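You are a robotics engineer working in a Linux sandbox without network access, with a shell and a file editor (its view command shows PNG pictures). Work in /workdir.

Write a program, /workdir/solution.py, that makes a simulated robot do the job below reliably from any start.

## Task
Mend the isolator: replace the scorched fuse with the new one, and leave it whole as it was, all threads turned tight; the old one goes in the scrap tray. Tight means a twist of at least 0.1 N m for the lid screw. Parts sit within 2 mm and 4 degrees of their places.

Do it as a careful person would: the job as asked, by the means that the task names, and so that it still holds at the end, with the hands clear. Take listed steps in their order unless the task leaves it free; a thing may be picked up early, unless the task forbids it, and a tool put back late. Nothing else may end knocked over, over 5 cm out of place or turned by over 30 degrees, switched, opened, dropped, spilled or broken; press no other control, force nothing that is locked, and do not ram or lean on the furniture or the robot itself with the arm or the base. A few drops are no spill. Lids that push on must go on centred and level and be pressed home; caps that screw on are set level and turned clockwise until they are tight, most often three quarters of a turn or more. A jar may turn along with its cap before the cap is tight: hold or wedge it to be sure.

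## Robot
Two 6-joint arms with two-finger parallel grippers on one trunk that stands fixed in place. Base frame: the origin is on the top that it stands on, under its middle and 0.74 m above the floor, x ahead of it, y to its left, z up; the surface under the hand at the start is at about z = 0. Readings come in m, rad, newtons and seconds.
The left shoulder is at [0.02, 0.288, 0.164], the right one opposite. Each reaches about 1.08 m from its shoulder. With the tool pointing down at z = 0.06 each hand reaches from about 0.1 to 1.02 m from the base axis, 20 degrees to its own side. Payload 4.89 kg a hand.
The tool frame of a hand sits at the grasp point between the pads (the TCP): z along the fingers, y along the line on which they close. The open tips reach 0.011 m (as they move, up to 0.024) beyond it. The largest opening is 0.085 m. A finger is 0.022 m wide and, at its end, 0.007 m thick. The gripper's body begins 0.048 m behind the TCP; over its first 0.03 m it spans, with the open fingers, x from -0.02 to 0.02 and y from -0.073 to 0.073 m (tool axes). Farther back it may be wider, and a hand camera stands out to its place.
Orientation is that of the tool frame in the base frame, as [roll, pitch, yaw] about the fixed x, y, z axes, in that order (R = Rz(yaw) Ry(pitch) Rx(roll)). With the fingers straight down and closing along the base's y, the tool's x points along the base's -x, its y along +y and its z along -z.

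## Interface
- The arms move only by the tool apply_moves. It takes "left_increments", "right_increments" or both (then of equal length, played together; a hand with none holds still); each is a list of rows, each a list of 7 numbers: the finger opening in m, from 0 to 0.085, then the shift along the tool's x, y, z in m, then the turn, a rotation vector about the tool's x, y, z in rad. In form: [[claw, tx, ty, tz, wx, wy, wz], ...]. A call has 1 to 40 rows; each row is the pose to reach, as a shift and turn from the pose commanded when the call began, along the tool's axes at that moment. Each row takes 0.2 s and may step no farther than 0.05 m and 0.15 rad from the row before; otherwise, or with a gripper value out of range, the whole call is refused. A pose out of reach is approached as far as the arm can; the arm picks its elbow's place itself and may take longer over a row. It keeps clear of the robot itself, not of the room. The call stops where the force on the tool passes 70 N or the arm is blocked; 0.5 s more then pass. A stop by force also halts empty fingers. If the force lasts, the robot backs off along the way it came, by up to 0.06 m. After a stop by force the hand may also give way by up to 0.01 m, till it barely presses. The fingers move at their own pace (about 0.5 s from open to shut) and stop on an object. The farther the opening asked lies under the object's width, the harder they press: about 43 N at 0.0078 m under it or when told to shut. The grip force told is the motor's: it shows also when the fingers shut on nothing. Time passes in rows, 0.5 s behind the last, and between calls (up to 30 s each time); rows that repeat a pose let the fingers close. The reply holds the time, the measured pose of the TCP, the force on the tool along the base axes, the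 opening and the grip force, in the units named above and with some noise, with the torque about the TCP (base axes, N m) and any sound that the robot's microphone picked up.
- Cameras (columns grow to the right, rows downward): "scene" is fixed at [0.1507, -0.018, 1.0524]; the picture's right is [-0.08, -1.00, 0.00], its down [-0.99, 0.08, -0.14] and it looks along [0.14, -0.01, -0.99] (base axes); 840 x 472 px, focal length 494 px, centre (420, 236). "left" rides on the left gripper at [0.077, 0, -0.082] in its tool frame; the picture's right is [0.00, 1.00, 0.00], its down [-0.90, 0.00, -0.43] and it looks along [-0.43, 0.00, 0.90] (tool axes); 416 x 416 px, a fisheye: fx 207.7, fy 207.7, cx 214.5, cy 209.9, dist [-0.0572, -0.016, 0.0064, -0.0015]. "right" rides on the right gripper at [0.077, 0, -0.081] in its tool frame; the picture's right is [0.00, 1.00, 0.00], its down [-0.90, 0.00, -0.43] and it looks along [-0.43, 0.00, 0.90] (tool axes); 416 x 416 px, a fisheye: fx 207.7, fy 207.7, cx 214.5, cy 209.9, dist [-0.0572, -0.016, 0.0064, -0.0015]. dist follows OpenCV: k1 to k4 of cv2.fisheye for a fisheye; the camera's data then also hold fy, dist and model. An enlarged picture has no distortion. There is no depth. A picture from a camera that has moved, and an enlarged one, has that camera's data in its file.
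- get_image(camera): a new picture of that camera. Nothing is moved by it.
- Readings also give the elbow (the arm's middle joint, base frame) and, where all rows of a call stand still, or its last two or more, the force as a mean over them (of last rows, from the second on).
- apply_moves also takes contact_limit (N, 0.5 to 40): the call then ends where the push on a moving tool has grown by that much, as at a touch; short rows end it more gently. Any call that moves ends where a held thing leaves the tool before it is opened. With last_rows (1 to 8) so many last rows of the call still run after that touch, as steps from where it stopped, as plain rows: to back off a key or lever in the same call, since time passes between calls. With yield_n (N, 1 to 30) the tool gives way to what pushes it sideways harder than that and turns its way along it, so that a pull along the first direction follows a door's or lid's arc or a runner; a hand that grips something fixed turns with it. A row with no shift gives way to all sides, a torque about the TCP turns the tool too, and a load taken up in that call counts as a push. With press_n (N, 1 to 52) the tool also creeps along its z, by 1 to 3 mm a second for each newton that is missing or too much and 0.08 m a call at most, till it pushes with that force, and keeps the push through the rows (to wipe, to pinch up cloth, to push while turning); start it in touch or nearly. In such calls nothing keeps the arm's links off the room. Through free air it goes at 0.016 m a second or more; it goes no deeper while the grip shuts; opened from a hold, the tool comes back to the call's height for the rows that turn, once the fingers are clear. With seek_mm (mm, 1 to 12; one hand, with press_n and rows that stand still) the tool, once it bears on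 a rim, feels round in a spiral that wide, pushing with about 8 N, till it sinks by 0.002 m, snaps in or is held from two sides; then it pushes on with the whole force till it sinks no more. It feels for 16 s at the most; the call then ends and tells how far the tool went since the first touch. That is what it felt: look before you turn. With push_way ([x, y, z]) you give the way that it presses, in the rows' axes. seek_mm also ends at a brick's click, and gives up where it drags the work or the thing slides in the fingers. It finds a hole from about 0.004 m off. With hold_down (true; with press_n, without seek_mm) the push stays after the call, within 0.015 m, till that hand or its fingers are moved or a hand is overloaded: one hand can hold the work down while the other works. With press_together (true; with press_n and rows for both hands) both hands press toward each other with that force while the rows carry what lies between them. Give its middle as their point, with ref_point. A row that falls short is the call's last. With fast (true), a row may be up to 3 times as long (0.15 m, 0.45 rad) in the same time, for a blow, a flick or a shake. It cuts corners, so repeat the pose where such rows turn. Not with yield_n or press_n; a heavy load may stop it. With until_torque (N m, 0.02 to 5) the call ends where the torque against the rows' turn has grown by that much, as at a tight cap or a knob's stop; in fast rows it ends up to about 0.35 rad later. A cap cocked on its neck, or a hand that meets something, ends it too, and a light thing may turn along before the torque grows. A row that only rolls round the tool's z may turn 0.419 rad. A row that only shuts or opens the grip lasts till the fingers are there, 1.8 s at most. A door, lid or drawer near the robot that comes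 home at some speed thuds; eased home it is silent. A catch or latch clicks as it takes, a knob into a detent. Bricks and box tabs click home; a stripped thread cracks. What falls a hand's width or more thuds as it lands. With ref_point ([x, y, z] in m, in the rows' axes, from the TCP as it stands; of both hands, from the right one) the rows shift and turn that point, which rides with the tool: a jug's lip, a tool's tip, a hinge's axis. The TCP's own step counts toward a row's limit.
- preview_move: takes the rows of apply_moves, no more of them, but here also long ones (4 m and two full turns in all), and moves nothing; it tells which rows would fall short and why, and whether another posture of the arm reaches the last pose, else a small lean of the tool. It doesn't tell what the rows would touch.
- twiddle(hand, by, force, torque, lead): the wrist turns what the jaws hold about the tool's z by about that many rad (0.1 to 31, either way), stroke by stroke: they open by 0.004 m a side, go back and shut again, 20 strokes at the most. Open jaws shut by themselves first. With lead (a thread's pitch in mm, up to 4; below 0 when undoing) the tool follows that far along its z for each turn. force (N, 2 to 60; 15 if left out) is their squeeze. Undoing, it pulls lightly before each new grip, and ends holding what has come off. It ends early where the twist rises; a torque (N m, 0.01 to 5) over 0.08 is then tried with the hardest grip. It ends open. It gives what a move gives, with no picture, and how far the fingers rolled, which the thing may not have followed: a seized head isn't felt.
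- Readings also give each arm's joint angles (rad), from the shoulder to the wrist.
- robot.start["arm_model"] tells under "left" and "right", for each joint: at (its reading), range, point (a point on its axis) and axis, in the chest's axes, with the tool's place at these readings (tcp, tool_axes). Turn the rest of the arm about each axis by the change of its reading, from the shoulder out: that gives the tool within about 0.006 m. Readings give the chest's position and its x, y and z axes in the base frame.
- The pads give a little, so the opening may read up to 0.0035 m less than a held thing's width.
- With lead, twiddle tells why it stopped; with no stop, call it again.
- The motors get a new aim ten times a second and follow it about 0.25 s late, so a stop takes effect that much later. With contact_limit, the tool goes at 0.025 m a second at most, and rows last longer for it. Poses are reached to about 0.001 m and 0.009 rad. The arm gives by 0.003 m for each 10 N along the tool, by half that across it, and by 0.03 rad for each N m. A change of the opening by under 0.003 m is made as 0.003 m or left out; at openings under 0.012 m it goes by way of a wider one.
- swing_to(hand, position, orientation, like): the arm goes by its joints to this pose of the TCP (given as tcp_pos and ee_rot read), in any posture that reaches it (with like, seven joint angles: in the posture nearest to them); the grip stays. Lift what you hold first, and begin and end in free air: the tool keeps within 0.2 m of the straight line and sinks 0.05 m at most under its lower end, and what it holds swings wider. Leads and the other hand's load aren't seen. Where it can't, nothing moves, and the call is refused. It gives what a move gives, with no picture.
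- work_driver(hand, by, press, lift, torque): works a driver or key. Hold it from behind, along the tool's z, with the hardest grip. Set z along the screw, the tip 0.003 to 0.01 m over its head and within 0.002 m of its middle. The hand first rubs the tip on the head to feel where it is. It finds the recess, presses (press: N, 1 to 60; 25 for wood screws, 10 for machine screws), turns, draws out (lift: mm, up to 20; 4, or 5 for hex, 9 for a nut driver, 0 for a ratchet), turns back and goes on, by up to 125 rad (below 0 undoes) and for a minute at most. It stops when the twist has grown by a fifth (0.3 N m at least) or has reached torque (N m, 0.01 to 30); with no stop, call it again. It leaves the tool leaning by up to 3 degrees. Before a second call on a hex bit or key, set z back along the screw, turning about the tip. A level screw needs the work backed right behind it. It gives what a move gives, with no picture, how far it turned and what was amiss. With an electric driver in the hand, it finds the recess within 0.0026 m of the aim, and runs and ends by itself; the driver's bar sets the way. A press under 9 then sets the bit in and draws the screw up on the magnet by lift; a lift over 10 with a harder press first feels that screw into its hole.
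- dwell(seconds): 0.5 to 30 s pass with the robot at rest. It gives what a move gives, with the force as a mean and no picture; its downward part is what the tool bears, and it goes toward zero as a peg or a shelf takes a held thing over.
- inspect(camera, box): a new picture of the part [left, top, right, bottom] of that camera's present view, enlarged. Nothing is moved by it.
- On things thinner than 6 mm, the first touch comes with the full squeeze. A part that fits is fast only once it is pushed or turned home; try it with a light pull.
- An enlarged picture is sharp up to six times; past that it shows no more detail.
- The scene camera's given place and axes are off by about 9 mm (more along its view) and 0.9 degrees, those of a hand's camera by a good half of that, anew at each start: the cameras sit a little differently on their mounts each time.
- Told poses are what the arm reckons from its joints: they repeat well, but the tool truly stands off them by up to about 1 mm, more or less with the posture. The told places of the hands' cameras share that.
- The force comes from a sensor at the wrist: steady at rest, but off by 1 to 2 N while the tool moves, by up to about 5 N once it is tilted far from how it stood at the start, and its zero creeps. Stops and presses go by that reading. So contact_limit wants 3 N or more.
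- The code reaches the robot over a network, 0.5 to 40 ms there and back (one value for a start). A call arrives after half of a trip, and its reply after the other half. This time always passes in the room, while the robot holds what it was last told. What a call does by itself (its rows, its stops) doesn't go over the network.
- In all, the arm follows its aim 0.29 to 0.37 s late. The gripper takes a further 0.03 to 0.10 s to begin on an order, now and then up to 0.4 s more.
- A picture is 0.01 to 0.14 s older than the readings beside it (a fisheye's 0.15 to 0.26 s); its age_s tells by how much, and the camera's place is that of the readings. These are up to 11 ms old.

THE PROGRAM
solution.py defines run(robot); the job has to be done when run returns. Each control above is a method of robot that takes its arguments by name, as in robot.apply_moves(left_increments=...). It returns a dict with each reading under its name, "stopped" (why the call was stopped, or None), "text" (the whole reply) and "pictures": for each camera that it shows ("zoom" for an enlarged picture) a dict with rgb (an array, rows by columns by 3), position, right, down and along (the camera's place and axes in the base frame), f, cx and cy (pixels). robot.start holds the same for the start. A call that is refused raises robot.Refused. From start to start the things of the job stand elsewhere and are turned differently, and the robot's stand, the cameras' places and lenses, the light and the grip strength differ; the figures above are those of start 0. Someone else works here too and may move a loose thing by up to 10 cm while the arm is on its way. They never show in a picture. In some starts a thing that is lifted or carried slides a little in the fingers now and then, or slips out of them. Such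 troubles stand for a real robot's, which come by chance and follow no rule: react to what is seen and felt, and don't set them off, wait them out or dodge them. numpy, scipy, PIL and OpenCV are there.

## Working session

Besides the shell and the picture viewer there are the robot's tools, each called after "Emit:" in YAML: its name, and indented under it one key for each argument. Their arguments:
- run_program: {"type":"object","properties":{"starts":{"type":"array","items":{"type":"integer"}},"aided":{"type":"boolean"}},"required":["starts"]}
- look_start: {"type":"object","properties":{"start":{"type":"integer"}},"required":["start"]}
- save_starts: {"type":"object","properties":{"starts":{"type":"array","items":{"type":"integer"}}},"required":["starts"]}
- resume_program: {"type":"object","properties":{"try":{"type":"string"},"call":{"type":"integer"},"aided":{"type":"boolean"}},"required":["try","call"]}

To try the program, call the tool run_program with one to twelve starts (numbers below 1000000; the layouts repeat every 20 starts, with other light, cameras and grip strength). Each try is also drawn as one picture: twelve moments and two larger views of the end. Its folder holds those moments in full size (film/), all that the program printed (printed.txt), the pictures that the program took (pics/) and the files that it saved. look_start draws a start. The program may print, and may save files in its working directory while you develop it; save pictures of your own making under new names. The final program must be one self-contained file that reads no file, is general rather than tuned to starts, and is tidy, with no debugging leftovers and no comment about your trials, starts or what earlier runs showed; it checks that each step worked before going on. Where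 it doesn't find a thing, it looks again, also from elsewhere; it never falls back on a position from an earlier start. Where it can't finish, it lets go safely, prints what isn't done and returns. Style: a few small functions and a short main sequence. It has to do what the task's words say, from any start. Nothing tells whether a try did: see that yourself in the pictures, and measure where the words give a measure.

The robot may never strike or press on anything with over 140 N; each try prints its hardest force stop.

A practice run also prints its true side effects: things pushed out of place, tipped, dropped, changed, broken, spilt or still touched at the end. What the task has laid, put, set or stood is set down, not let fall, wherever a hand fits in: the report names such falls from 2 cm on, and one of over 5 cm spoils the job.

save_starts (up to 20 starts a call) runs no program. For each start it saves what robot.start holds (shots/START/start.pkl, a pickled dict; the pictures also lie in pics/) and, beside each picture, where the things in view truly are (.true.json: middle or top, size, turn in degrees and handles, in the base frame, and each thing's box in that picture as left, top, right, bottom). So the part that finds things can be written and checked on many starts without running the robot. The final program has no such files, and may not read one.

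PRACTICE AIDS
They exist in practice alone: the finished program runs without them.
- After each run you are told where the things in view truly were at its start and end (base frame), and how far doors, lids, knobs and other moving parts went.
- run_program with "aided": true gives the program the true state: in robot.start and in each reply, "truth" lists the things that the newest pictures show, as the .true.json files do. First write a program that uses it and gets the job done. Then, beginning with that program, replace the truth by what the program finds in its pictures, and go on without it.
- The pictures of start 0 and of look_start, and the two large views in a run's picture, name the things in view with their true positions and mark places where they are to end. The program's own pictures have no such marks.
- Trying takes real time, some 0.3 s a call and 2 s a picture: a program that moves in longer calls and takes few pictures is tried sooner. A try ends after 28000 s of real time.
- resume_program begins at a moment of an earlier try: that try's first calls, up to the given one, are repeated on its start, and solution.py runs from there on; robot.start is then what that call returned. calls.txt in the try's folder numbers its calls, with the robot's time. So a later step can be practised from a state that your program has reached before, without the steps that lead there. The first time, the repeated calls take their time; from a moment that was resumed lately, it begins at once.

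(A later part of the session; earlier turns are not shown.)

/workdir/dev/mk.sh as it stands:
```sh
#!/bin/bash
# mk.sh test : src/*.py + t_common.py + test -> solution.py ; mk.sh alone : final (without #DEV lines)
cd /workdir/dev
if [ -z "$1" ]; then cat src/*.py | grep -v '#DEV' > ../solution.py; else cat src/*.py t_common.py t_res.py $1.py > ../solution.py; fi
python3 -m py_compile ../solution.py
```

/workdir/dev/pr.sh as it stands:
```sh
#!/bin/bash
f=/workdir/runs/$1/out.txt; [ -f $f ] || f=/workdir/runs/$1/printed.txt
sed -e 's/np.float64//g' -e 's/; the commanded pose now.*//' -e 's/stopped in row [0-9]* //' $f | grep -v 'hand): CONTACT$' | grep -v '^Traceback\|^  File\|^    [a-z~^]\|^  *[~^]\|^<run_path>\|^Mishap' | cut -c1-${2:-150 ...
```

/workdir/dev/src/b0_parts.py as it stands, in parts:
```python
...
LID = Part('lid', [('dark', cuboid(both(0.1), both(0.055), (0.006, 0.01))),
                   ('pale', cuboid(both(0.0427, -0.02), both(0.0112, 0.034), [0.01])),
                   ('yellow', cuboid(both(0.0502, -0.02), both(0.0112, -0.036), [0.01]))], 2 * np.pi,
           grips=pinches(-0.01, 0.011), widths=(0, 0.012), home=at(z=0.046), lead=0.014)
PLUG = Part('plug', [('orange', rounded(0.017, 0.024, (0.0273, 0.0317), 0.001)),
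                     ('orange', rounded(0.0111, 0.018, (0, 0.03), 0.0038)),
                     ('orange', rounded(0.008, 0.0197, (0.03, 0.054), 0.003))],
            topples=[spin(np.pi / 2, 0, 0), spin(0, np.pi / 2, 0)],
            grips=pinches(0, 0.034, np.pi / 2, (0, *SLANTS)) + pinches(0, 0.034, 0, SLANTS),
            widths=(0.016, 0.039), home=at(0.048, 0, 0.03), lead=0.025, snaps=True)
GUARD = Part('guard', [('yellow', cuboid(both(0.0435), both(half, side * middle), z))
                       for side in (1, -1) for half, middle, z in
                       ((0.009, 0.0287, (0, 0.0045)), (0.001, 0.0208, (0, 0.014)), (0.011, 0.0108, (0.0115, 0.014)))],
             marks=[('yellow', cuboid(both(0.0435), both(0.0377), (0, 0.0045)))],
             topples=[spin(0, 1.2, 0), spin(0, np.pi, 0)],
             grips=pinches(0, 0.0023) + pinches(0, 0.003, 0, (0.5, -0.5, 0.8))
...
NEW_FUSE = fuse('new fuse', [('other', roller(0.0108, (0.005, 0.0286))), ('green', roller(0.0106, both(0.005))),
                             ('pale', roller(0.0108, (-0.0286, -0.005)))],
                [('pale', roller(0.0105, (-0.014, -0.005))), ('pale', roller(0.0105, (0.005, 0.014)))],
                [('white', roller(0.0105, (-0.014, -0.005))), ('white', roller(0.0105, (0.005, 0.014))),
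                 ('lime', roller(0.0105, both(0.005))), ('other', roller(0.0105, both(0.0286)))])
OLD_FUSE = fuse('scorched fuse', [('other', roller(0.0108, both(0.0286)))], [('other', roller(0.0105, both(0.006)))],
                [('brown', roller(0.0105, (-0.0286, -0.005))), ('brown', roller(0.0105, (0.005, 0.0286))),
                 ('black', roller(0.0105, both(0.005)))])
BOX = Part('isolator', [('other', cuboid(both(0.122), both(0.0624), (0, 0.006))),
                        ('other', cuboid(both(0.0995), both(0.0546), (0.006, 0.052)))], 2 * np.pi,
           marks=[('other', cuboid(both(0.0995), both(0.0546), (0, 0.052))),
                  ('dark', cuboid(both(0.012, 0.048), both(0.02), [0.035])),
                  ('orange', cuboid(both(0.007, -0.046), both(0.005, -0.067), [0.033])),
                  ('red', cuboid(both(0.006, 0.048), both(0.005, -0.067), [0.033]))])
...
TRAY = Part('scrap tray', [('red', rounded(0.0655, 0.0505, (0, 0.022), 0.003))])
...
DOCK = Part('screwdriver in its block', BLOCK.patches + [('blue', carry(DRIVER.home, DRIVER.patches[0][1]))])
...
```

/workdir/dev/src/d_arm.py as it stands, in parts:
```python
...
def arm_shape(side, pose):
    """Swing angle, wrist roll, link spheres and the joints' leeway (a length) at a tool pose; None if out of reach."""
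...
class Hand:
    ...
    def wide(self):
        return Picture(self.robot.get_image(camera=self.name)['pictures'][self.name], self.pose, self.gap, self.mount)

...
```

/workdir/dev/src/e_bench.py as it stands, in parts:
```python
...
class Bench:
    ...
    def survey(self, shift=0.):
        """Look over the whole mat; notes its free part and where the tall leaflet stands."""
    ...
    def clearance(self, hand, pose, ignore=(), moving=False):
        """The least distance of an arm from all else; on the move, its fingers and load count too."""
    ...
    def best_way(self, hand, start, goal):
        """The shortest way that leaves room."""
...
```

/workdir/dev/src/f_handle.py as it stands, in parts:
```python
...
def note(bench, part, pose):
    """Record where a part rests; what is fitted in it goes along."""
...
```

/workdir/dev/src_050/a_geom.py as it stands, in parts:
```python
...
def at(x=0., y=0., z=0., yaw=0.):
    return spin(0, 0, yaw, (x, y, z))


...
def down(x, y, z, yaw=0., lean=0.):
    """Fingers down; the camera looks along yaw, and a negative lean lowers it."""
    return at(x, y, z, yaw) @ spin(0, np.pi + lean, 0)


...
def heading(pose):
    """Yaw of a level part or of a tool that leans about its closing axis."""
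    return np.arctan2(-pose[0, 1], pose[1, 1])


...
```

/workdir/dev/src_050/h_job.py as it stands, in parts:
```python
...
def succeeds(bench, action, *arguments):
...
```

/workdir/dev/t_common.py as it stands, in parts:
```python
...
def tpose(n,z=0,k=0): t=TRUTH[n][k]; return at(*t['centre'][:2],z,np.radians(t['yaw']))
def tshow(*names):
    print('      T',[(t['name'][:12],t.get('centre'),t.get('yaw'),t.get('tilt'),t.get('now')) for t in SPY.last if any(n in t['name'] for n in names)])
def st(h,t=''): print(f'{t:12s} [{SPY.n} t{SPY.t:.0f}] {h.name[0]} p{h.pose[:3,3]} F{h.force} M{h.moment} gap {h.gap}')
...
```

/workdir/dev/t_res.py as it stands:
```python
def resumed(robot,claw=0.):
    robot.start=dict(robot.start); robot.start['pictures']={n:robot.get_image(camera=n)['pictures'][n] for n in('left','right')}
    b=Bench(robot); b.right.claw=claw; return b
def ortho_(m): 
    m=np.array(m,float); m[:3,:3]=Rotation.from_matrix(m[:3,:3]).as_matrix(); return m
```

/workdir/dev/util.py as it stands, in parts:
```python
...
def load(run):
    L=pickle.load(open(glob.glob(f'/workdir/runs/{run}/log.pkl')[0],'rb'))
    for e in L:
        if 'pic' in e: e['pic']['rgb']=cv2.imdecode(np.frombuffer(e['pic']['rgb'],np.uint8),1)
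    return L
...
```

View /workdir/pics/m.png

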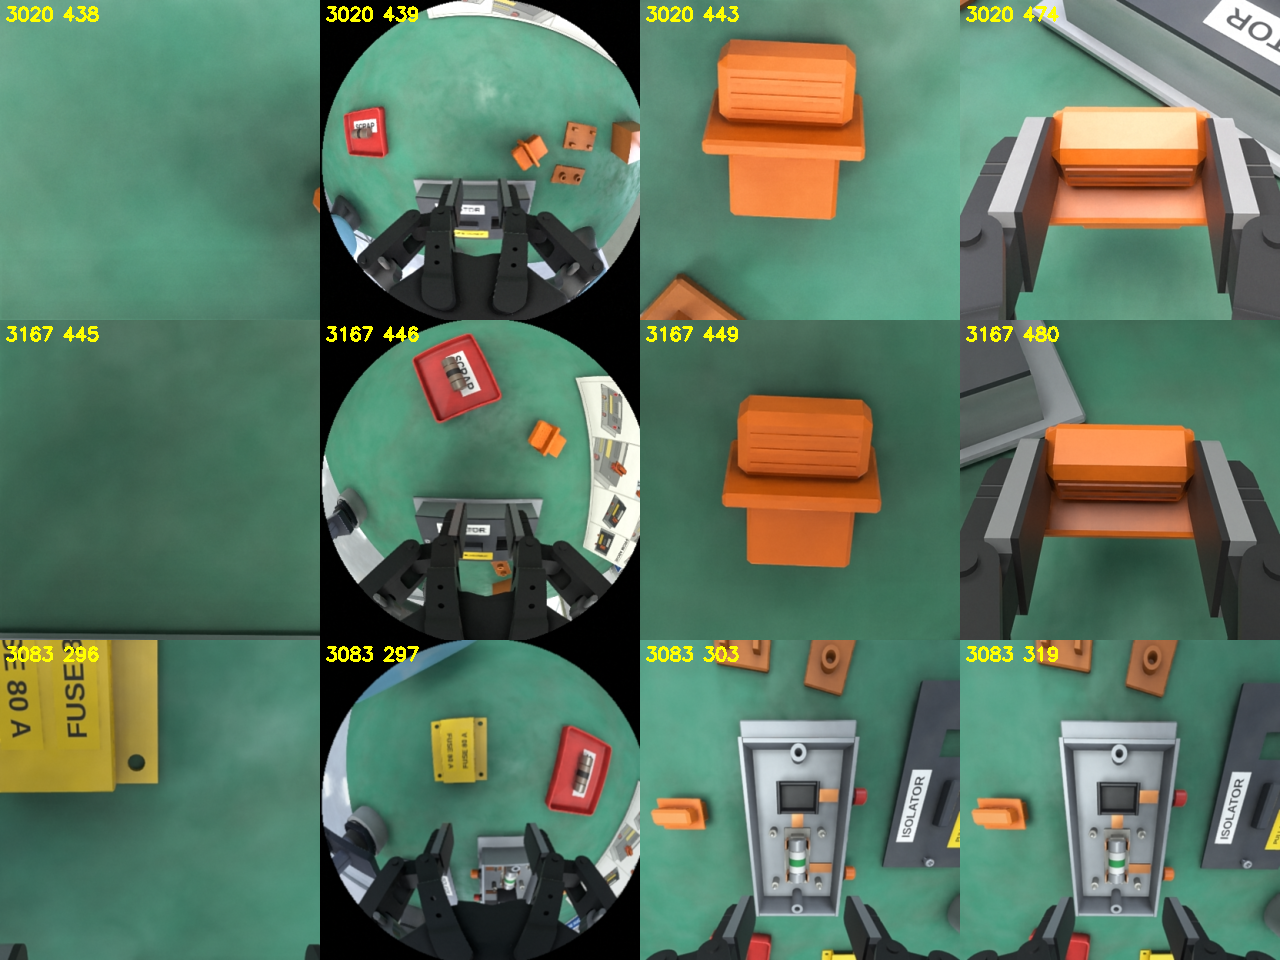

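```bash
cd /workdir/dev && grep -n get_image ../runs/050_start3083/calls.txt | tail -2; sed -n 246,262p ../runs/050_start3083/calls.txt | tr '\n' ';'; cat > t14.py <<'E'

def main(robot):
    b=resumed(robot,0.058); r=b.right
    st(r,'start'); st(b.left); print(np.degrees(heading(r.pose)))
    def probe():
        for x,y in ((0.181,0.175),(0.15,0.15),(0.2,0.22),(0.25,0.25),(0.3,0.3),(0.15,0.08),(0.12,0.0),(0.1,-0.1),(0.1,-0.18)):
          for yaw in (101,-79,11,191):
            for z in (0.135,0.025):
                goal=down(x,y,z,np.radians(yaw)); way=b.best_way(r,r.pose,goal)
                if not way.rows: continue
                rows=way.rows[::-1][::2][::-1][-40:]
                t=robot.preview_move(**r.rows(rows))
                if x==0.181 and yaw==101: print(t.keys())
                print(x,y,yaw,z,'room %.3f way %.3f'%(b.clearance(r,goal),way.room),len(rows),t['text'].replace('\n',' | ')[:260])
    probe()
    print('== end')
E
./mk.sh t14
```

```text
24:24 45.9 s get_image
258:258 428.3 s get_image
246 409.5 s apply_moves;247 409.5 s inspect;248 412.3 s apply_moves;249 412.3 s inspect;250 413.7 s apply_moves;251 414.8 s apply_moves;252 417.7 s apply_moves;253 418.6 s apply_moves;254 419.7 s apply_moves;255 424.7 s apply_moves;256 428.2 s apply_moves;257 428.2 s inspect;258 428.3 s get_image;259 433.6 s apply_moves;260 437.7 s apply_moves;261 438.8 s apply_moves;262 440.3 s dwell;
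```

Emit:
resume_program:
  try: "050_start3083"
  call: 258
  aided: true

```text
start 3083: the program ran to its end; ended at 449 s after 74 calls; force stops 0; side effects: none; picture: runs/052_start3083/film.png
truly, at the start (base frame, m): isolator middle [0.307, -0.067, 0.026], turned -79.0 degrees; isolator lid middle [0.314, -0.066, 0.059], turned -79.0 degrees; new fuse middle [0.447, -0.357, 0.011], turned 90.0 degrees; lid screw middle [0.33, -0.152, 0.049], turned -79.0 degrees; orange service plug middle [0.323, -0.113, 0.057], turned -79.0 degrees; scrap top [0.37, 0.185, 0.004], turned -88.0 degrees; return tags bin middle [0.745, 0.46, 0.04], turned -88.0 degrees; leaflet middle [0.663, 0.014, 0.133], turned -93.0 degrees; fuse rest middle [0.4, -0.255, 0.009], turned -87.0 degrees; scrap tray middle [0.37, 0.185, 0.011], turned -88.0 degrees; electric cross screwdriver middle [0.29, -0.429, 0.159], turned -119.0 degrees; way bar (green end pushed in: it drives in; red: o middle [0.286, -0.427, 0.108], slid to 0.005 (shut -0.005, open 0.005); screw stand middle [0.315, -0.255, 0.009], turned -92.0 degrees
truly, at the end (base frame, m): isolator middle [0.307, -0.067, 0.026], turned -79.0 degrees; yellow fuse guard middle [0.181, 0.175, 0.007], turned -79.0 degrees; isolator lid middle [0.15, -0.15, 0.013], turned -79.0 degrees; new fuse middle [0.308, -0.037, 0.027], turned 101.0 degrees; orange service plug middle [0.45, -0.07, 0.027], turned -80.0 degrees; scorched fuse middle [0.37, 0.186, 0.015], turned -88.0 degrees; scrap top [0.37, 0.185, 0.004], turned -88.0 degrees; scrap tray middle [0.37, 0.185, 0.011], turned -88.0 degrees; screw stand middle [0.315, -0.255, 0.009], turned -92.0 degrees; fuse rest middle [0.4, -0.255, 0.009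], turned -87.0 degrees; leaflet middle [0.663, 0.014, 0.133], turned -93.0 degrees
truly, parts that move: way bar (green end pushed in: it drives in; red: o slides from -5 (shut) to 5 (open) mm: 5 at the start, -5 to 5 on the way, -5 at the end
['== end'] [] == end
```

```bash
cd /workdir/dev && cut -c1-230 ../runs/052_start3083/out.txt | head -12;  cut -c1-130 ../runs/052_start3083/out.txt | tail -n +13
```

```text
start        [2 t0] r p[0.2294 0.1313 0.1348] F[0.2 0.2 0.3] M[-0.02  0.04  0.  ] gap 0.058
             [2 t0] l p[0.38   0.4692 0.3702] F[-0.9 -0.8  0.3] M[ 0.13 -0.13  0.01] gap 0.0853
-79.33141726502173
dict_keys(['stopped', 'text', 'right hand would fall short', 'truth', 'pictures'])
0.181 0.175 101 0.135 room 0.013 way 0.013 19 right hand would fall short: row 16, 17, 18, 19 (row 16: joint 6 at its end (1 is at the shoulder); short by 0.006 m and 2.618 rad; no clear posture reaches the last pose from here; it
dict_keys(['stopped', 'text', 'right hand would fall short', 'truth', 'pictures'])
0.181 0.175 101 0.025 room 0.002 way 0.001 21 right hand would fall short: row 17, 18, 19, 20, 21 (row 17: joint 6 at its end (1 is at the shoulder); short by 0.016 m and 2.601 rad; another posture of the arm reaches the last pose
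0.181 0.175 -79 0.135 room -0.037 way -0.037 2 right hand would fall short: row 2 (row 2: the arm would meet the other arm; short by 0.039 m and 0.0 rad; no clear posture reaches the last pose from here; it does with the tool turn
0.181 0.175 -79 0.025 room -0.029 way -0.029 2 right hand would fall short: row 1, 2 (row 1: the arm would meet the other arm; short by 0.023 m and 0.0 rad; no clear posture reaches the last pose from here; it does with the tool t
0.181 0.175 11 0.135 room 0.002 way -0.003 15 right hand would fall short: row 14, 15 (row 14: the arm would meet the other arm; short by 0.011 m and 0.0 rad; no clear posture reaches the last pose from here; it does with the tool
0.181 0.175 11 0.025 room 0.002 way -0.001 8 right hand would fall short: row 3, 4, 5, 6, 7, 8 (row 3: the arm would meet the other arm; short by 0.014 m and 0.175 rad; another posture of the arm reaches the last pose)
0.181 0.175 191 0.135 room 0.002 way -0.003 25 right hand would fall short: row 16, 17, 18, 19, 20, 21, 22, 23, 24, 25 (row 16: joint 6 at its end (1 is at the shoulder); short by 0.003 m and 2.513 rad; no clear posture reaches th
0.181 0.175 191 0.025 room 0.002 way -0.003 27 right hand would fall short: row 17, 18, 19, 20, 21, 22, 23, 24, 25, 26, 27 (row 17
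0.15 0.15 101 0.135 room -0.020 way -0.020 19 right hand would fall short: row 16 (row 16: the arm would meet the other arm; short
0.15 0.15 101 0.025 room -0.020 way -0.020 14 right hand would fall short: row 14 (row 14: the arm would meet the other arm; short
0.15 0.15 -79 0.135 room -0.040 way -0.040 3 right hand would fall short: row 3 (row 3: the arm would meet the other arm; short by
0.15 0.15 -79 0.025 room -0.020 way -0.020 3 right hand would fall short: row 2, 3 (row 2: the arm would meet the other arm; short
0.15 0.15 11 0.135 room -0.020 way -0.020 8 right hand would fall short: row 7, 8 (row 7: the arm would meet the other arm; short 
0.15 0.15 11 0.025 room -0.020 way -0.020 8 right hand would fall short: row 3, 4, 5, 6, 7, 8 (row 3: the arm would meet the other
0.15 0.15 191 0.135 room -0.020 way -0.020 25 right hand would fall short: row 16, 17, 18, 19, 20, 21, 22, 23, 24, 25 (row 16: joi
0.15 0.15 191 0.025 room -0.020 way -0.020 27 right hand would fall short: row 17, 18, 19, 20, 21, 22, 23, 24, 25, 26, 27 (row 17:
0.2 0.22 101 0.135 room -0.006 way -0.012 19 right hand would fall short: row 16, 17, 18, 19 (row 16: joint 6 at its end (1 is at 
0.2 0.22 101 0.025 room -0.016 way -0.016 21 right hand would fall short: row 17, 18, 19, 20, 21 (row 17: joint 6 at its end (1 is
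0.2 0.22 -79 0.135 room -0.023 way -0.023 3 right hand would fall short: row 3 (row 3: the arm would meet the other arm; short by 
0.2 0.22 -79 0.025 room -0.034 way -0.034 3 right hand would fall short: row 2, 3 (row 2: the arm would meet the other arm; short 
0.2 0.22 11 0.135 room -0.022 way -0.026 15 right hand would fall short: row 14, 15 (row 14: the arm would meet the other arm; sho
0.2 0.22 11 0.025 room -0.016 way -0.016 8 right hand would fall short: row 3, 4, 5, 6, 7, 8 (row 3: the arm would meet the other 
0.2 0.22 191 0.135 room -0.022 way -0.022 25 right hand would fall short: row 16, 17, 18, 19, 20, 21, 22, 23, 24, 25 (row 16: join
0.2 0.22 191 0.025 room -0.016 way -0.028 25 right hand would fall short: row 16, 17, 18, 19, 20, 21, 22, 23, 24, 25 (row 16: join
0.25 0.25 101 0.135 room 0.001 way 0.001 19 right hand would fall short: row 16, 17, 18, 19 (row 16: joint 6 at its end (1 is at t
0.25 0.25 101 0.025 room 0.011 way -0.004 19 right hand would fall short: row 16, 17, 18, 19 (row 16: joint 6 at its end (1 is at 
0.25 0.25 -79 0.135 room 0.001 way 0.001 3 right hand would fall short: row 3 (row 3: the arm would meet the other arm; short by 0
0.25 0.25 -79 0.025 room 0.011 way -0.004 8 right hand would fall short: row 6, 7, 8 (row 6: the arm would meet the other arm; sho
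0.25 0.25 11 0.135 room -0.022 way -0.022 13 right hand would fall short: row 13 (row 13: the arm would meet the other arm; short 
0.25 0.25 11 0.025 room -0.013 way -0.025 13 right hand would fall short: row 12, 13 (row 12: the arm would meet the other arm; sh
0.25 0.25 191 0.135 room 0.011 way 0.011 24 right hand would fall short: row 16, 17, 18, 19, 20, 21, 22, 23, 24 (row 16: joint 6 a
0.25 0.25 191 0.025 room 0.011 way 0.001 25 right hand would fall short: row 16, 17, 18, 19, 20, 21, 22, 23, 24, 25 (row 16: joint
0.3 0.3 101 0.135 room 0.007 way 0.007 16 right hand would fall short: row 15, 16 (row 15: joint 6 at its end (1 is at the shoulde
0.3 0.3 101 0.025 room -0.022 way -0.022 19 right hand would fall short: row 16, 17, 18, 19 (row 16: joint 6 at its end (1 is at t
0.3 0.3 -79 0.135 room 0.007 way 0.007 4 every row is in reach
0.3 0.3 -79 0.025 room -0.022 way -0.022 6 every row is in reach
0.3 0.3 11 0.135 room 0.007 way 0.007 10 every row is in reach
0.3 0.3 11 0.025 room -0.022 way -0.022 11 right hand would fall short: row 10, 11 (row 10: the arm would meet the other arm; shor
0.3 0.3 191 0.135 room 0.007 way 0.007 22 right hand would fall short: row 15, 16, 17, 18, 19, 20, 21, 22 (row 15: joint 6 at its 
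0.3 0.3 191 0.025 room -0.022 way -0.022 24 right hand would fall short: row 15, 16, 17, 18, 19, 20, 21, 22, 23, 24 (row 15: joint
0.15 0.08 101 0.135 room -0.028 way -0.028 14 right hand would fall short: row 14 (row 14: joint 6 at its end (1 is at the shoulde
0.15 0.08 101 0.025 room -0.028 way -0.028 14 right hand would fall short: row 3, 4, 5, 6, 7, 8, 9, 10, 11, 12, 13, 14 (row 3: the
0.15 0.08 -79 0.135 room -0.028 way -0.028 3 every row is in reach
0.15 0.08 -79 0.025 room -0.028 way -0.028 3 every row is in reach
0.15 0.08 11 0.135 room -0.028 way -0.028 8 every row is in reach
0.15 0.08 11 0.025 room -0.028 way -0.028 8 every row is in reach
0.15 0.08 191 0.135 room -0.028 way -0.028 20 right hand would fall short: row 14, 15, 16, 17, 18, 19, 20 (row 14: joint 6 at its 
0.15 0.08 191 0.025 room -0.028 way -0.028 20 right hand would fall short: row 3, 4, 5, 6, 7, 8, 9, 10, 11, 12, 13, 14, 15, 16, 17
0.12 0.0 101 0.135 room -0.017 way -0.045 19 right hand would fall short: row 16, 17, 18, 19 (row 16: joint 6 at its end (1 is at 
0.12 0.0 101 0.025 room -0.017 way -0.031 14 right hand would fall short: row 14 (row 14: joint 6 at its end (1 is at the shoulder
0.12 0.0 -79 0.135 room -0.017 way -0.031 4 every row is in reach
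0.12 0.0 -79 0.025 room -0.017 way -0.031 4 every row is in reach
0.12 0.0 11 0.135 room -0.057 way -0.057 8 every row is in reach
0.12 0.0 11 0.025 room -0.057 way -0.057 8 right hand would fall short: row 3, 4, 5 (row 3: the arm would meet the other arm; shor
0.12 0.0 191 0.135 room -0.015 way -0.045 25 right hand would fall short: row 16, 17, 18, 19, 20, 21, 22, 23, 24, 25 (row 16: join
0.12 0.0 191 0.025 room -0.015 way -0.045 27 right hand would fall short: row 17, 18, 19, 20, 21, 22, 23, 24, 25, 26, 27 (row 17: 
0.1 -0.1 101 0.135 room 0.002 way -0.020 14 right hand would fall short: row 14 (row 14: joint 6 at its end (1 is at the shoulder)
0.1 -0.1 101 0.025 room 0.002 way -0.020 14 right hand would fall short: row 14 (row 14: joint 6 at its end (1 is at the shoulder)
0.1 -0.1 -79 0.135 room -0.017 way -0.017 5 every row is in reach
0.1 -0.1 -79 0.025 room -0.017 way -0.017 5 every row is in reach
0.1 -0.1 11 0.135 room 0.002 way -0.039 8 every row is in reach
0.1 -0.1 11 0.025 room 0.002 way -0.039 8 every row is in reach
0.1 -0.1 191 0.135 room 0.002 way -0.012 20 right hand would fall short: row 14, 15, 16, 17, 18, 19, 20 (row 14: joint 6 at its en
0.1 -0.1 191 0.025 room 0.002 way -0.012 20 right hand would fall short: row 14, 15, 16, 17, 18, 19, 20 (row 14: joint 6 at its en
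0.1 -0.18 101 0.135 room 0.055 way -0.016 14 right hand would fall short: row 14 (row 14: joint 6 at its end (1 is at the shoulder
0.1 -0.18 101 0.025 room -0.014 way -0.016 16 right hand would fall short: row 14, 15, 16 (row 14: joint 6 at its end (1 is at the
0.1 -0.18 -79 0.135 room 0.031 way -0.000 6 every row is in reach
0.1 -0.18 -79 0.025 room -0.014 way -0.014 8 right hand would fall short: row 8 (row 8: the arm would meet the robot's body; short
0.1 -0.18 11 0.135 room 0.036 way -0.026 8 every row is in reach
0.1 -0.18 11 0.025 room -0.014 way -0.026 9 right hand would fall short: row 9 (row 9: the arm would meet the robot's body; short 
0.1 -0.18 191 0.135 room 0.066 way -0.001 20 right hand would fall short: row 14, 15, 16, 17, 18, 19, 20 (row 14: joint 6 at its e
0.1 -0.18 191 0.025 room -0.014 way -0.014 22 right hand would fall short: row 14, 15, 16, 17, 18, 19, 20, 21, 22 (row 14: joint 6
== end
```

```bash
cd /workdir/dev && sed -n 5p ../runs/052_start3083/out.txt; cat > x5.py <<'E'
from w4 import *
s=pickle.load(open('/workdir/shots/3/start.pkl','rb'))
m=s['arm_model']['right']; print({k:v for k,v in m.items()} if isinstance(m,dict) else m)
for p in (down(0.2294,0.1313,0.1348,np.radians(-79.33)),down(0.181,0.175,0.135,np.radians(101)),down(0.181,0.175,0.135,np.radians(11)),down(0.53,-0.28,0.31,0)):
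    sh=arm_shape(1,p); print(sh.swing,sh.roll,sh.leeway)
E
python3 x5.py
```

```text
0.181 0.175 101 0.135 room 0.013 way 0.013 19 right hand would fall short: row 16, 17, 18, 19 (row 16: joint 6 at its end (1 is at the shoulder); short by 0.006 m and 2.618 rad; no clear posture reaches the last pose from here; it does with the tool turned by [-0.052, 0.262, 0.0] rad about the base axes)
{'at': [0.1665, -0.00157, 0.0, 1.58371, 1.58179, 1.57097, 0.16511], 'range': [[-2.96706, 2.96706], [-1.65806, 1.95477], [0.0, 0.0], [0.03491, 2.86234], [-1.15192, 4.76475], [-2.96706, 2.96706], [-3.05433, 3.05433]], 'point': [[0.06, -0.42, 0.0], [0.0371, -0.2839, 0.0], [0.0371, -0.2839, 0.0], [0.0582, -0.4132, 0.425], [0.4448, -0.3482, 0.4206], [0.4237, -0.223, 0.4206], [0.5223, -0.2064, 0.3205]], 'axis': [[0.0, 0.0, 1.0], [-0.1658, 0.9862, 0.0], [0.0, 0.0, 0.0], [-0.1658, 0.9862, 0.0], [0.1658, -0.9862, 0.0], [-0.9862, -0.1658, 0.0004], [-0.0004, -0.0003, -1.0]], 'slides': [False, False, False, False, False, False, False], 'tcp': [0.5222, -0.2065, 0.1785], 'tool_axes': [[-1.0, -0.0014, 0.0004], [-0.0014, 1.0, -0.0003], [-0.0004, -0.0003, -1.0]]}
1.0381962396793012 -2.4227659352864026 0.12544681294271945
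1.1476460296031206 0.6151365149111524 0.2636815747754311
1.1476460296031206 -0.9556598118837445 0.26368157477543097
0.012742121054298505 -0.012742121054298505 0.2626557331103244
```

```bash
cd /workdir/runs && for r in 037_start5 037_start17 040_start5 040_start17 041_start10 041_start11; do echo "--- $r"; grep -E '^!! (mishap|DROP)|^== end|^Not done' $r/out.txt | cut -c1-70 | head -6; python3 - $r <<'E'
import pickle,sys
L=pickle.load(open(f'/workdir/runs/{sys.argv[1]}/log.pkl','rb'))
F=[e for e in L if e.get('kind')=='fallen' and e['part']=='lid'][:3]
if F: print(max(([(t['name'][-5:],t.get('centre'),t.get('yaw'),t.get('tilt')) for t in e['truth'] if t['name'] in ('isolator lid','lid screw','isolator')] for e in F),key=len))
E
done
```

```text
--- 037_start5
!! DROP lid lift 0.09 -0.0081
!! mishap 142 226 something slipped out of the fingers
!! mishap 163 264 the lid does not come out
!! mishap 182 299 the lid does not come out
!! mishap 201 334 the lid does not come out
!! mishap 220 369 the lid does not come out
[('lator', [0.353, -0.095, 0.026], -56.0, 0), ('r lid', [0.358, -0.092, 0.059], -56.0, 0), ('screw', [0.309, -0.019, 0.053], -64.0, 0), ('screw', [0.407, -0.165, 0.053], 100.0, 0)]
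--- 037_start17
!! DROP lid lower 0.085 -0.0112
!! mishap 341 546 something slipped out of the fingers
!! mishap 362 587 the lid does not come out
!! mishap 380 624 the lid does not come out
!! mishap 399 662 the lid does not come out
!! mishap 418 699 the lid does not come out
[('lator', [0.176, -0.08, 0.026], -102.0, 0), ('r lid', [0.182, -0.081, 0.059], -102.0, 0), ('screw', [0.2, 0.005, 0.053], -26.0, 0), ('screw', [0.161, -0.166, 0.06], -171.0, 30)]
--- 040_start5
!! DROP lid lift 0.09 -0.0051
!! mishap 142 231 something slipped out of the fingers
!! mishap 163 271 the lid does not come out
!! mishap 402 666 the lid does not come out
!! mishap 540 861 a lid screw does not turn
!! mishap 693 1074 a lid screw does not turn
[('lator', [0.352, -0.095, 0.026], -56.0, 0), ('r lid', [0.358, -0.092, 0.059], -56.0, 0), ('screw', [0.309, -0.019, 0.053], 102.0, 0), ('screw', [0.407, -0.165, 0.053], 141.0, 0)]
--- 040_start17
!! mishap 46 88 something slipped out of the fingers
!! DROP lid lower 0.085 0.0064
!! mishap 302 517 something slipped out of the fingers
!! mishap 323 559 the lid does not come out
== end 435 743
[('lator', [0.176, -0.079, 0.026], -102.0, 0), ('r lid', [0.183, -0.081, 0.059], -102.0, 0), ('screw', [0.2, 0.006, 0.053], -99.0, 0), ('screw', [0.165, -0.167, 0.053], -106.0, 0)]
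--- 041_start10
!! DROP lid carry 4 -0.0079
!! mishap 270 453 something slipped out of the fingers
!! mishap 318 529 the lid is not to be made out
!! mishap 489 777 a lid screw does not turn
!! mishap 494 785 the way is blocked
!! mishap 495 787 the way is blocked
[('lator', [0.231, -0.093, 0.026], -71.0, 0), ('r lid', [0.43, -0.326, 0.021], -73.0, 10), ('screw', [0.404, -0.242, 0.011], -155.0, 10), ('screw', [0.5, -0.459, 0.004], 39.0, 81)]
--- 041_start11
!! DROP lid carry 6 -0.0045
!! mishap 147 243 something slipped out of the fingers
!! mishap 581 950 the isolator is not to be made out
!! mishap 667 1088 the isolator is not to be made out
!! mishap 750 1223 the isolator is not to be made out
!! mishap 836 1361 the isolator is not to be made outTraceback (most recent call last):
  File "<stdin>", line 2, in <module>
FileNotFoundError: [Errno 2] No such file or directory: '/workdir/runs/041_start11/log.pkl'
```

```bash
cd /workdir/dev && grep -n dwell ../runs/050_start3230/calls.txt; ./pr.sh 040_start5 130 | awk '/mishap 163/,/mishap 402/' | grep -v 'sight\|gauge\|bias' | sed -e 's/  */ /g' -e 's/\([0-9]\.[0-9][0-9]\)[0-9]*/\1/g' | awk '/run/{n++; if(n>4) next} !/run/{n=0} {print}' | head -60
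```

```text
147:147 248.4 s dwell
168:168 288.1 s dwell
259:259 431.6 s dwell
346:346 570.4 s dwell
432:432 708.4 s dwell
!! mishap 163 271 the lid does not come out
grasp [173 t287] r p[ 0.32 -0.47 0.19] F[-0.3 0.4 0.1] M[-0.06 0.02 -0.03] gap 0.04
bar [185 t314] l p[ 0.27 -0.09 0.23] F[ 2.7 -0.3 -0.3] M[0. 0.06 0.02] gap 0.08
 tip touch [0.06 0.55 0.99 ]
 tip [ 0.95 -0.41 0.00] 0.74
 touch [-0.37 0.31 5.97]
 run [-0.04 -0.03 4.77] [-1.5 0.3 5.3] [ 0. 0.22 -0.2 ]
 [202 t336] heard: click
 run [0.12 0.27 5.37] [-3.1 -0.3 7.1] [-0.09 0.33 -1.22]
 run [0.28 0.12 5.07] [-1.7 -0.9 7.1] [ 0.01 0.26 -1.16]
 tip touch [-0.63 1.30 -1.63]
 tip [-1.23 -0.28 0.00] 0.67
 touch [0.76 0.17 6.95]
 run [-0.51 -0.41 4.85] [-1. 0.4 5.3] [-0.11 0.09 -0.28]
 run [-0.41 -0.09 4.54 ] [-1.7 -0.3 4.9] [-0.24 0.31 -0.22]
 run [-0.33 -0.31 4.54] [-2. 0.1 6.6] [-0.16 0.34 -1.09]
 [219 t355] heard: click
 tip touch [0.53 0.04 0.50]
 tip [ 0.04 -0.30 -0.00] 0.8
 stow [-0.28 -0.69 6.90] [-0.1 0.2 -3.1]
grasp [243 t389] r p[ 0.35 -0.08 0.08] F[-1. 0.7 2.2] M[-0.42 -0.08 -0.07] gap 0.01
 settled [ 0.08 0.09 14.19]
 touched [0.52 0.15 0.80] [0.3 0.5 0.9]
== take the guard off 253 408
grasp [261 t421] r p[ 0.33 -0.06 0.05] F[0.3 0.2 0.3] M[-0.01 0.03 0. ] gap 0.04
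 settled [-0.00 0.18 13.89]
 touched [ 0.10 -0.21 1.48 ] [-0.4 0.6 1.3]
== put the scorched fuse in the scrap tray 271 438
grasp [280 t455] r p[ 0.34 -0.06 0.04] F[-1.8 -1.3 0.4] M[0. 0.07 0.05] gap 0.02
hold touch [286 t466] l p[ 0.29 -0.00 0.07] F[ 0.2 -0.4 0.4] M[0.06 0.06 0.04] gap 0.0
 [0.68 0.23 0.31]
 [288 t470] heard: pop
 settled [-0.79 0.35 14.00]
 touched [ 0.73 0.66 -0.47] [ 0.3 -0.4 0.7]
== press the new fuse in 304 496
!! choose 0.01 [ 0.35 -0.08 0.14]
grasp [316 t518] r p[ 0.15 -0.16 0.02] F[ 0.2 -0.3 0.2] M[0.04 0.02 0. ] gap 0.02
 settled [-0.25 -0.49 14.31]
 touched [-0.27 0.25 0.22] [1. 0.2 0.8]
!! choose 0.01 [ 0.35 -0.08 0.14]
grasp [339 t556] r p[ 0.24 -0.19 0.02] F[-0.2 -0.1 0.7] M[ 0.05 0. -0.01] gap 0.02
 settled [-0.22 0.02 16.43]
 touched [-0.29 0.17 7.53] [-0.3 -0.8 -0.5]
 pressed [-0.04 0.34 6.83] [-2.3 -2.3 8.4]
 [352 t578] heard: snap
 pushed 20 [-0.27 0.28 -0.76] [-3.6 -2.3 13.9]
== put the guard back 354 582
!! choose 0.01 [ 0.35 -0.08 0.14]
grasp [363 t598] r p[0.45 0.22 0.02] F[ 0. -0.1 0.2] M[0. 0. 0.01] gap 0.04
 settled [ 0.31 -0.53 16.54 ]
 touched [0.21 0.56 0.34 ] [ 0.5 -0.2 1.1]
 pressed [ 0.34 0.50 -0.16] [-1. -0.3 7.4]
== put the lid back 377 621
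grasp [385 t638] r p[ 0.56 -0.36 0.03] F[ 0.2 -0.6 0.2] M[ 0.08 -0.03 -0.02] gap 0.01
 settled [-0.46 0.60 17.95]
 touched [1.61 0.09 6.86] [ 3. 1.3 -0.6]
 pressed [1.61 0.48 4.40] [0.6 2.5 6.1]
 pushed 15 [1.32 1.07 3.46] [ 0.3 1.4 14.3]
!! mishap 402 666 the lid does not come out
```

```bash
cd /workdir/dev && python3 - <<'E'
import pickle,numpy as np
L=pickle.load(open('/workdir/runs/051_start3230/log.pkl','rb')); print(np.round(L[20]['mount'],5).tolist())
open('t15.py','w').write('''
def from_truth(b,mount,fitted):
    r=b.right; r.mount=ortho_(mount); r.claw=0.085; b.fitted=set(fitted); b.survey()
    note(b,BOX,tpose('isolator')); note(b,DOCK,tpose('tool block')); note(b,TRAY,tpose('scrap tray'))
    for p,n in ((PLUG,'orange service plug'),(NEW_FUSE,'new fuse'),(GUARD,'yellow fuse guard')):
        if p not in fitted: note(b,p,tpose(n))
    if LID not in fitted: note(b,LID,tpose('isolator lid'))
    b.where[BOX]=b.where[BOX]@at(y=0.006); note(b,BOX,b.where[BOX])
_rs=run_screw
def run_screw(h,s,i):
    h.wide(); tshow('lid'); d=_rs(h,s,i); h.wide(); tshow('lid'); return d
_lift=lift
def lift(b):
    try: _lift(b)
    finally: st(b.right,'lifted'); b.right.wide(); tshow('lid')
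def main(robot):
    b=resumed(robot,0.026); from_truth(b,%s,(LID,GUARD,OLD_FUSE)); tshow('lid')
    succeeds(b,open_lid); print('== end')
'''%np.round(L[20]['mount'],5).tolist())
E
./mk.sh t15
```

```text
[[0.99993, 0.00029, -0.01206, 0.0028], [-0.00017, 0.99995, 0.00973, 0.00307], [0.01206, -0.00973, 0.99988, -0.00188], [0.0, 0.0, 0.0, 1.0]]
```

Emit:
resume_program:
  try: "050_start3230"
  call: 168
  aided: true

```text
start 3230: the program ran to its end; ended at 438 s after 104 calls; force stops 0; side effects: none; picture: runs/053_start3230/film.png
truly, at the start (base frame, m): isolator middle [0.231, -0.092, 0.026], turned -71.0 degrees; isolator lid middle [0.237, -0.09, 0.059], turned -71.0 degrees; new fuse middle [0.446, -0.255, 0.011], turned -97.0 degrees; lid screw middle [0.208, -0.007, 0.049], turned -71.0 degrees; lid screw middle [0.266, -0.173, 0.049], turned -71.0 degrees; orange service plug middle [0.253, -0.135, 0.057], turned -71.0 degrees; scrap top [0.32, 0.135, 0.004], turned -88.0 degrees; leaflet middle [0.652, -0.007, 0.133], turned -87.0 degrees; fuse rest middle [0.35, -0.305, 0.009], turned -87.0 degrees; electric cross screwdriver middle [0.238, -0.466, 0.159], turned -109.0 degrees; way bar (green end pushed in: it drives in; red: o middle [0.234, -0.464, 0.108], slid to 0.005 (shut -0.005, open 0.005); screw stand middle [0.265, -0.305, 0.009], turned -92.0 degrees; electric cross screwdriver shaft middle [0.239, -0.466, 0.055], turned to -0.0 degrees (shut 0.0, open 360.0); tool block middle [0.239, -0.466, 0.035], turned -109.0 degrees; scrap tray middle [0.32, 0.135, 0.011], turned -88.0 degrees; return tags bin middle [0.695, 0.41, 0.04], turned -88.0 degrees
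truly, at the end (base frame, m): isolator middle [0.231, -0.092, 0.026], turned -71.0 degrees; isolator lid middle [0.236, -0.09, 0.059], turned -71.0 degrees; new fuse middle [0.446, -0.255, 0.011], turned -97.0 degrees; lid screw middle [0.208, -0.007, 0.053], turned -146.0 degrees; lid screw middle [0.266, -0.173, 0.053], turned 114.0 degrees; orange service plug middle [0.37, -0.07, 0.027], turned -71.0 degrees; scrap top [0.32, 0.135, 0.004], turned -88.0 degrees; screw stand middle [0.265, -0.305, 0.009], turned -92.0 degrees; scrap tray middle [0.32, 0.135, 0.011], turned -88.0 degrees; fuse rest middle [0.35, -0.305, 0.009], turned -87.0 degrees; tool block middle [0.239, -0.465, 0.035], turned -109.0 degrees; leaflet middle [0.652, -0.007, 0.133], turned -87.0 degrees
truly, parts that move: way bar (green end pushed in: it drives in; red: o slides from -5 (shut) to 5 (open) mm: 5 at the start, -5 to 5 on the way, -5 at the end; electric cross screwdriver shaft turns from 0 (shut) to 360 (open) degrees: -0 at the start, -0 to 6565.7 on the way, 6565.7 at the end
['== end'] ['mishap 104 438 the lid does not come out'] == end
```

```bash
cd /workdir/dev && cat > pq.sh <<'E'
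#!/bin/bash
/workdir/dev/pr.sh $1 400 | grep -v 'sight\|gauge\|bias\|choose' | sed -e 's/  */ /g' -e 's/\([0-9]\.[0-9][0-9][0-9]\)[0-9]*/\1/g' -e "s/, None//g" -e "s/'isolator lid', /L/" -e "s/'lid screw', /S/g" | cut -c1-${2:-170}
E
chmod +x pq.sh; ./pq.sh 053_start3230
```

```text
 T [(L[0.236, -0.09, 0.059], -71.0, 0), (S[0.208, -0.007, 0.053], -146.0, 0), (S[0.266, -0.173, 0.053], 114.0, 0)]
grasp [18 t318] r p[ 0.237 -0.459 0.199] F[ 0.4 -0.5 3.6] M[ 0.14 0.14 -0.05] gap 0.042
lifted [21 t322] r p[ 0.237 -0.459 0.283 ] F[ 0.8 -0.6 -2.9] M[ 0.12 0.1 -0.07] gap 0.042
 T [(L[0.236, -0.09, 0.059], -71.0, 0), (S[0.208, -0.007, 0.053], -146.0, 0), (S[0.266, -0.173, 0.053], 114.0, 0)]
bar [31 t345] l p[ 0.277 -0.095 0.234] F[ 3.4 1.4 -0.2] M[ 0.03 0.17 -0.17] gap 0.085
 tip touch [0.977 1.239 0.424]
 tip [1.001 0.669 0.012] 0.77
 T [(L[0.236, -0.09, 0.059], -71.0, 0), (S[0.208, -0.007, 0.053], -146.0, 0), (S[0.266, -0.173, 0.053], 114.0, 0)]
 touch [ 0.457 -0.198 5.746]
 run [1.232 0.232 4.773] [0.8 0. 7.2] [-0.05 -0.08 -0.16]
 [49 t368] heard: click
 run [0.943 0.280 4.773] [1.6 1.7 5.8] [ 0.11 -0.22 -1.21]
 run [ 1.228 -0.064 5.004] [2.6 2.2 7.3] [ 0.13 -0.32 -1.16]
 T [(L[0.236, -0.09, 0.059], -71.0, 0), (S[0.208, -0.007, 0.053], -146.0, 0), (S[0.266, -0.173, 0.053], 114.0, 0)]
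 tip touch [-0.003 -0.229 -0.062]
 tip [ 0.387 0.609 -0.001] 0.76
 T [(L[0.236, -0.09, 0.059], -71.0, 0), (S[0.208, -0.007, 0.053], -146.0, 0), (S[0.266, -0.173, 0.053], 114.0, 0)]
 touch [ 0.251 -0.835 5.893]
 run [0.563 0.048 4.997] [ 0.3 -0.7 6.5] [-0.26 -0.02 -0.15]
 [68 t386] heard: click
 run [ 0.750 -0.103 5.098] [-0.6 -0.3 6.2] [-0.18 0.1 -1.2 ]
 run [0.648 0.156 5.120] [-0.5 0.4 6.6] [-0.09 -0.11 -1.27]
 T [(L[0.236, -0.09, 0.059], -71.0, 0), (S[0.208, -0.007, 0.053], -145.0, 0), (S[0.266, -0.173, 0.053], 114.0, 0)]
 tip touch [-0.433 -0.421 0.665]
 tip [-1.645 -2.690 0.035] 0.7
 stow [0.862 0.509 6.84 ] [ 0.6 -0.9 -2.4]
grasp [98 t432] r p[ 0.232 -0.080 0.080] F[ 0.5 -0.6 0.5] M[0.16 0.06 0.01] gap 0.012
lifted [103 t438] r p[ 0.233 -0.079 0.151 ] F[ 0.3 -0.5 0. ] M[0.1 0.04 0. ] gap 0.026
 T [(L[0.236, -0.09, 0.059], -71.0, 0), (S[0.208, -0.007, 0.053], -146.0, 0), (S[0.266, -0.173, 0.053], 114.0, 0)]
!! mishap 104 438 the lid does not come out
== end
```

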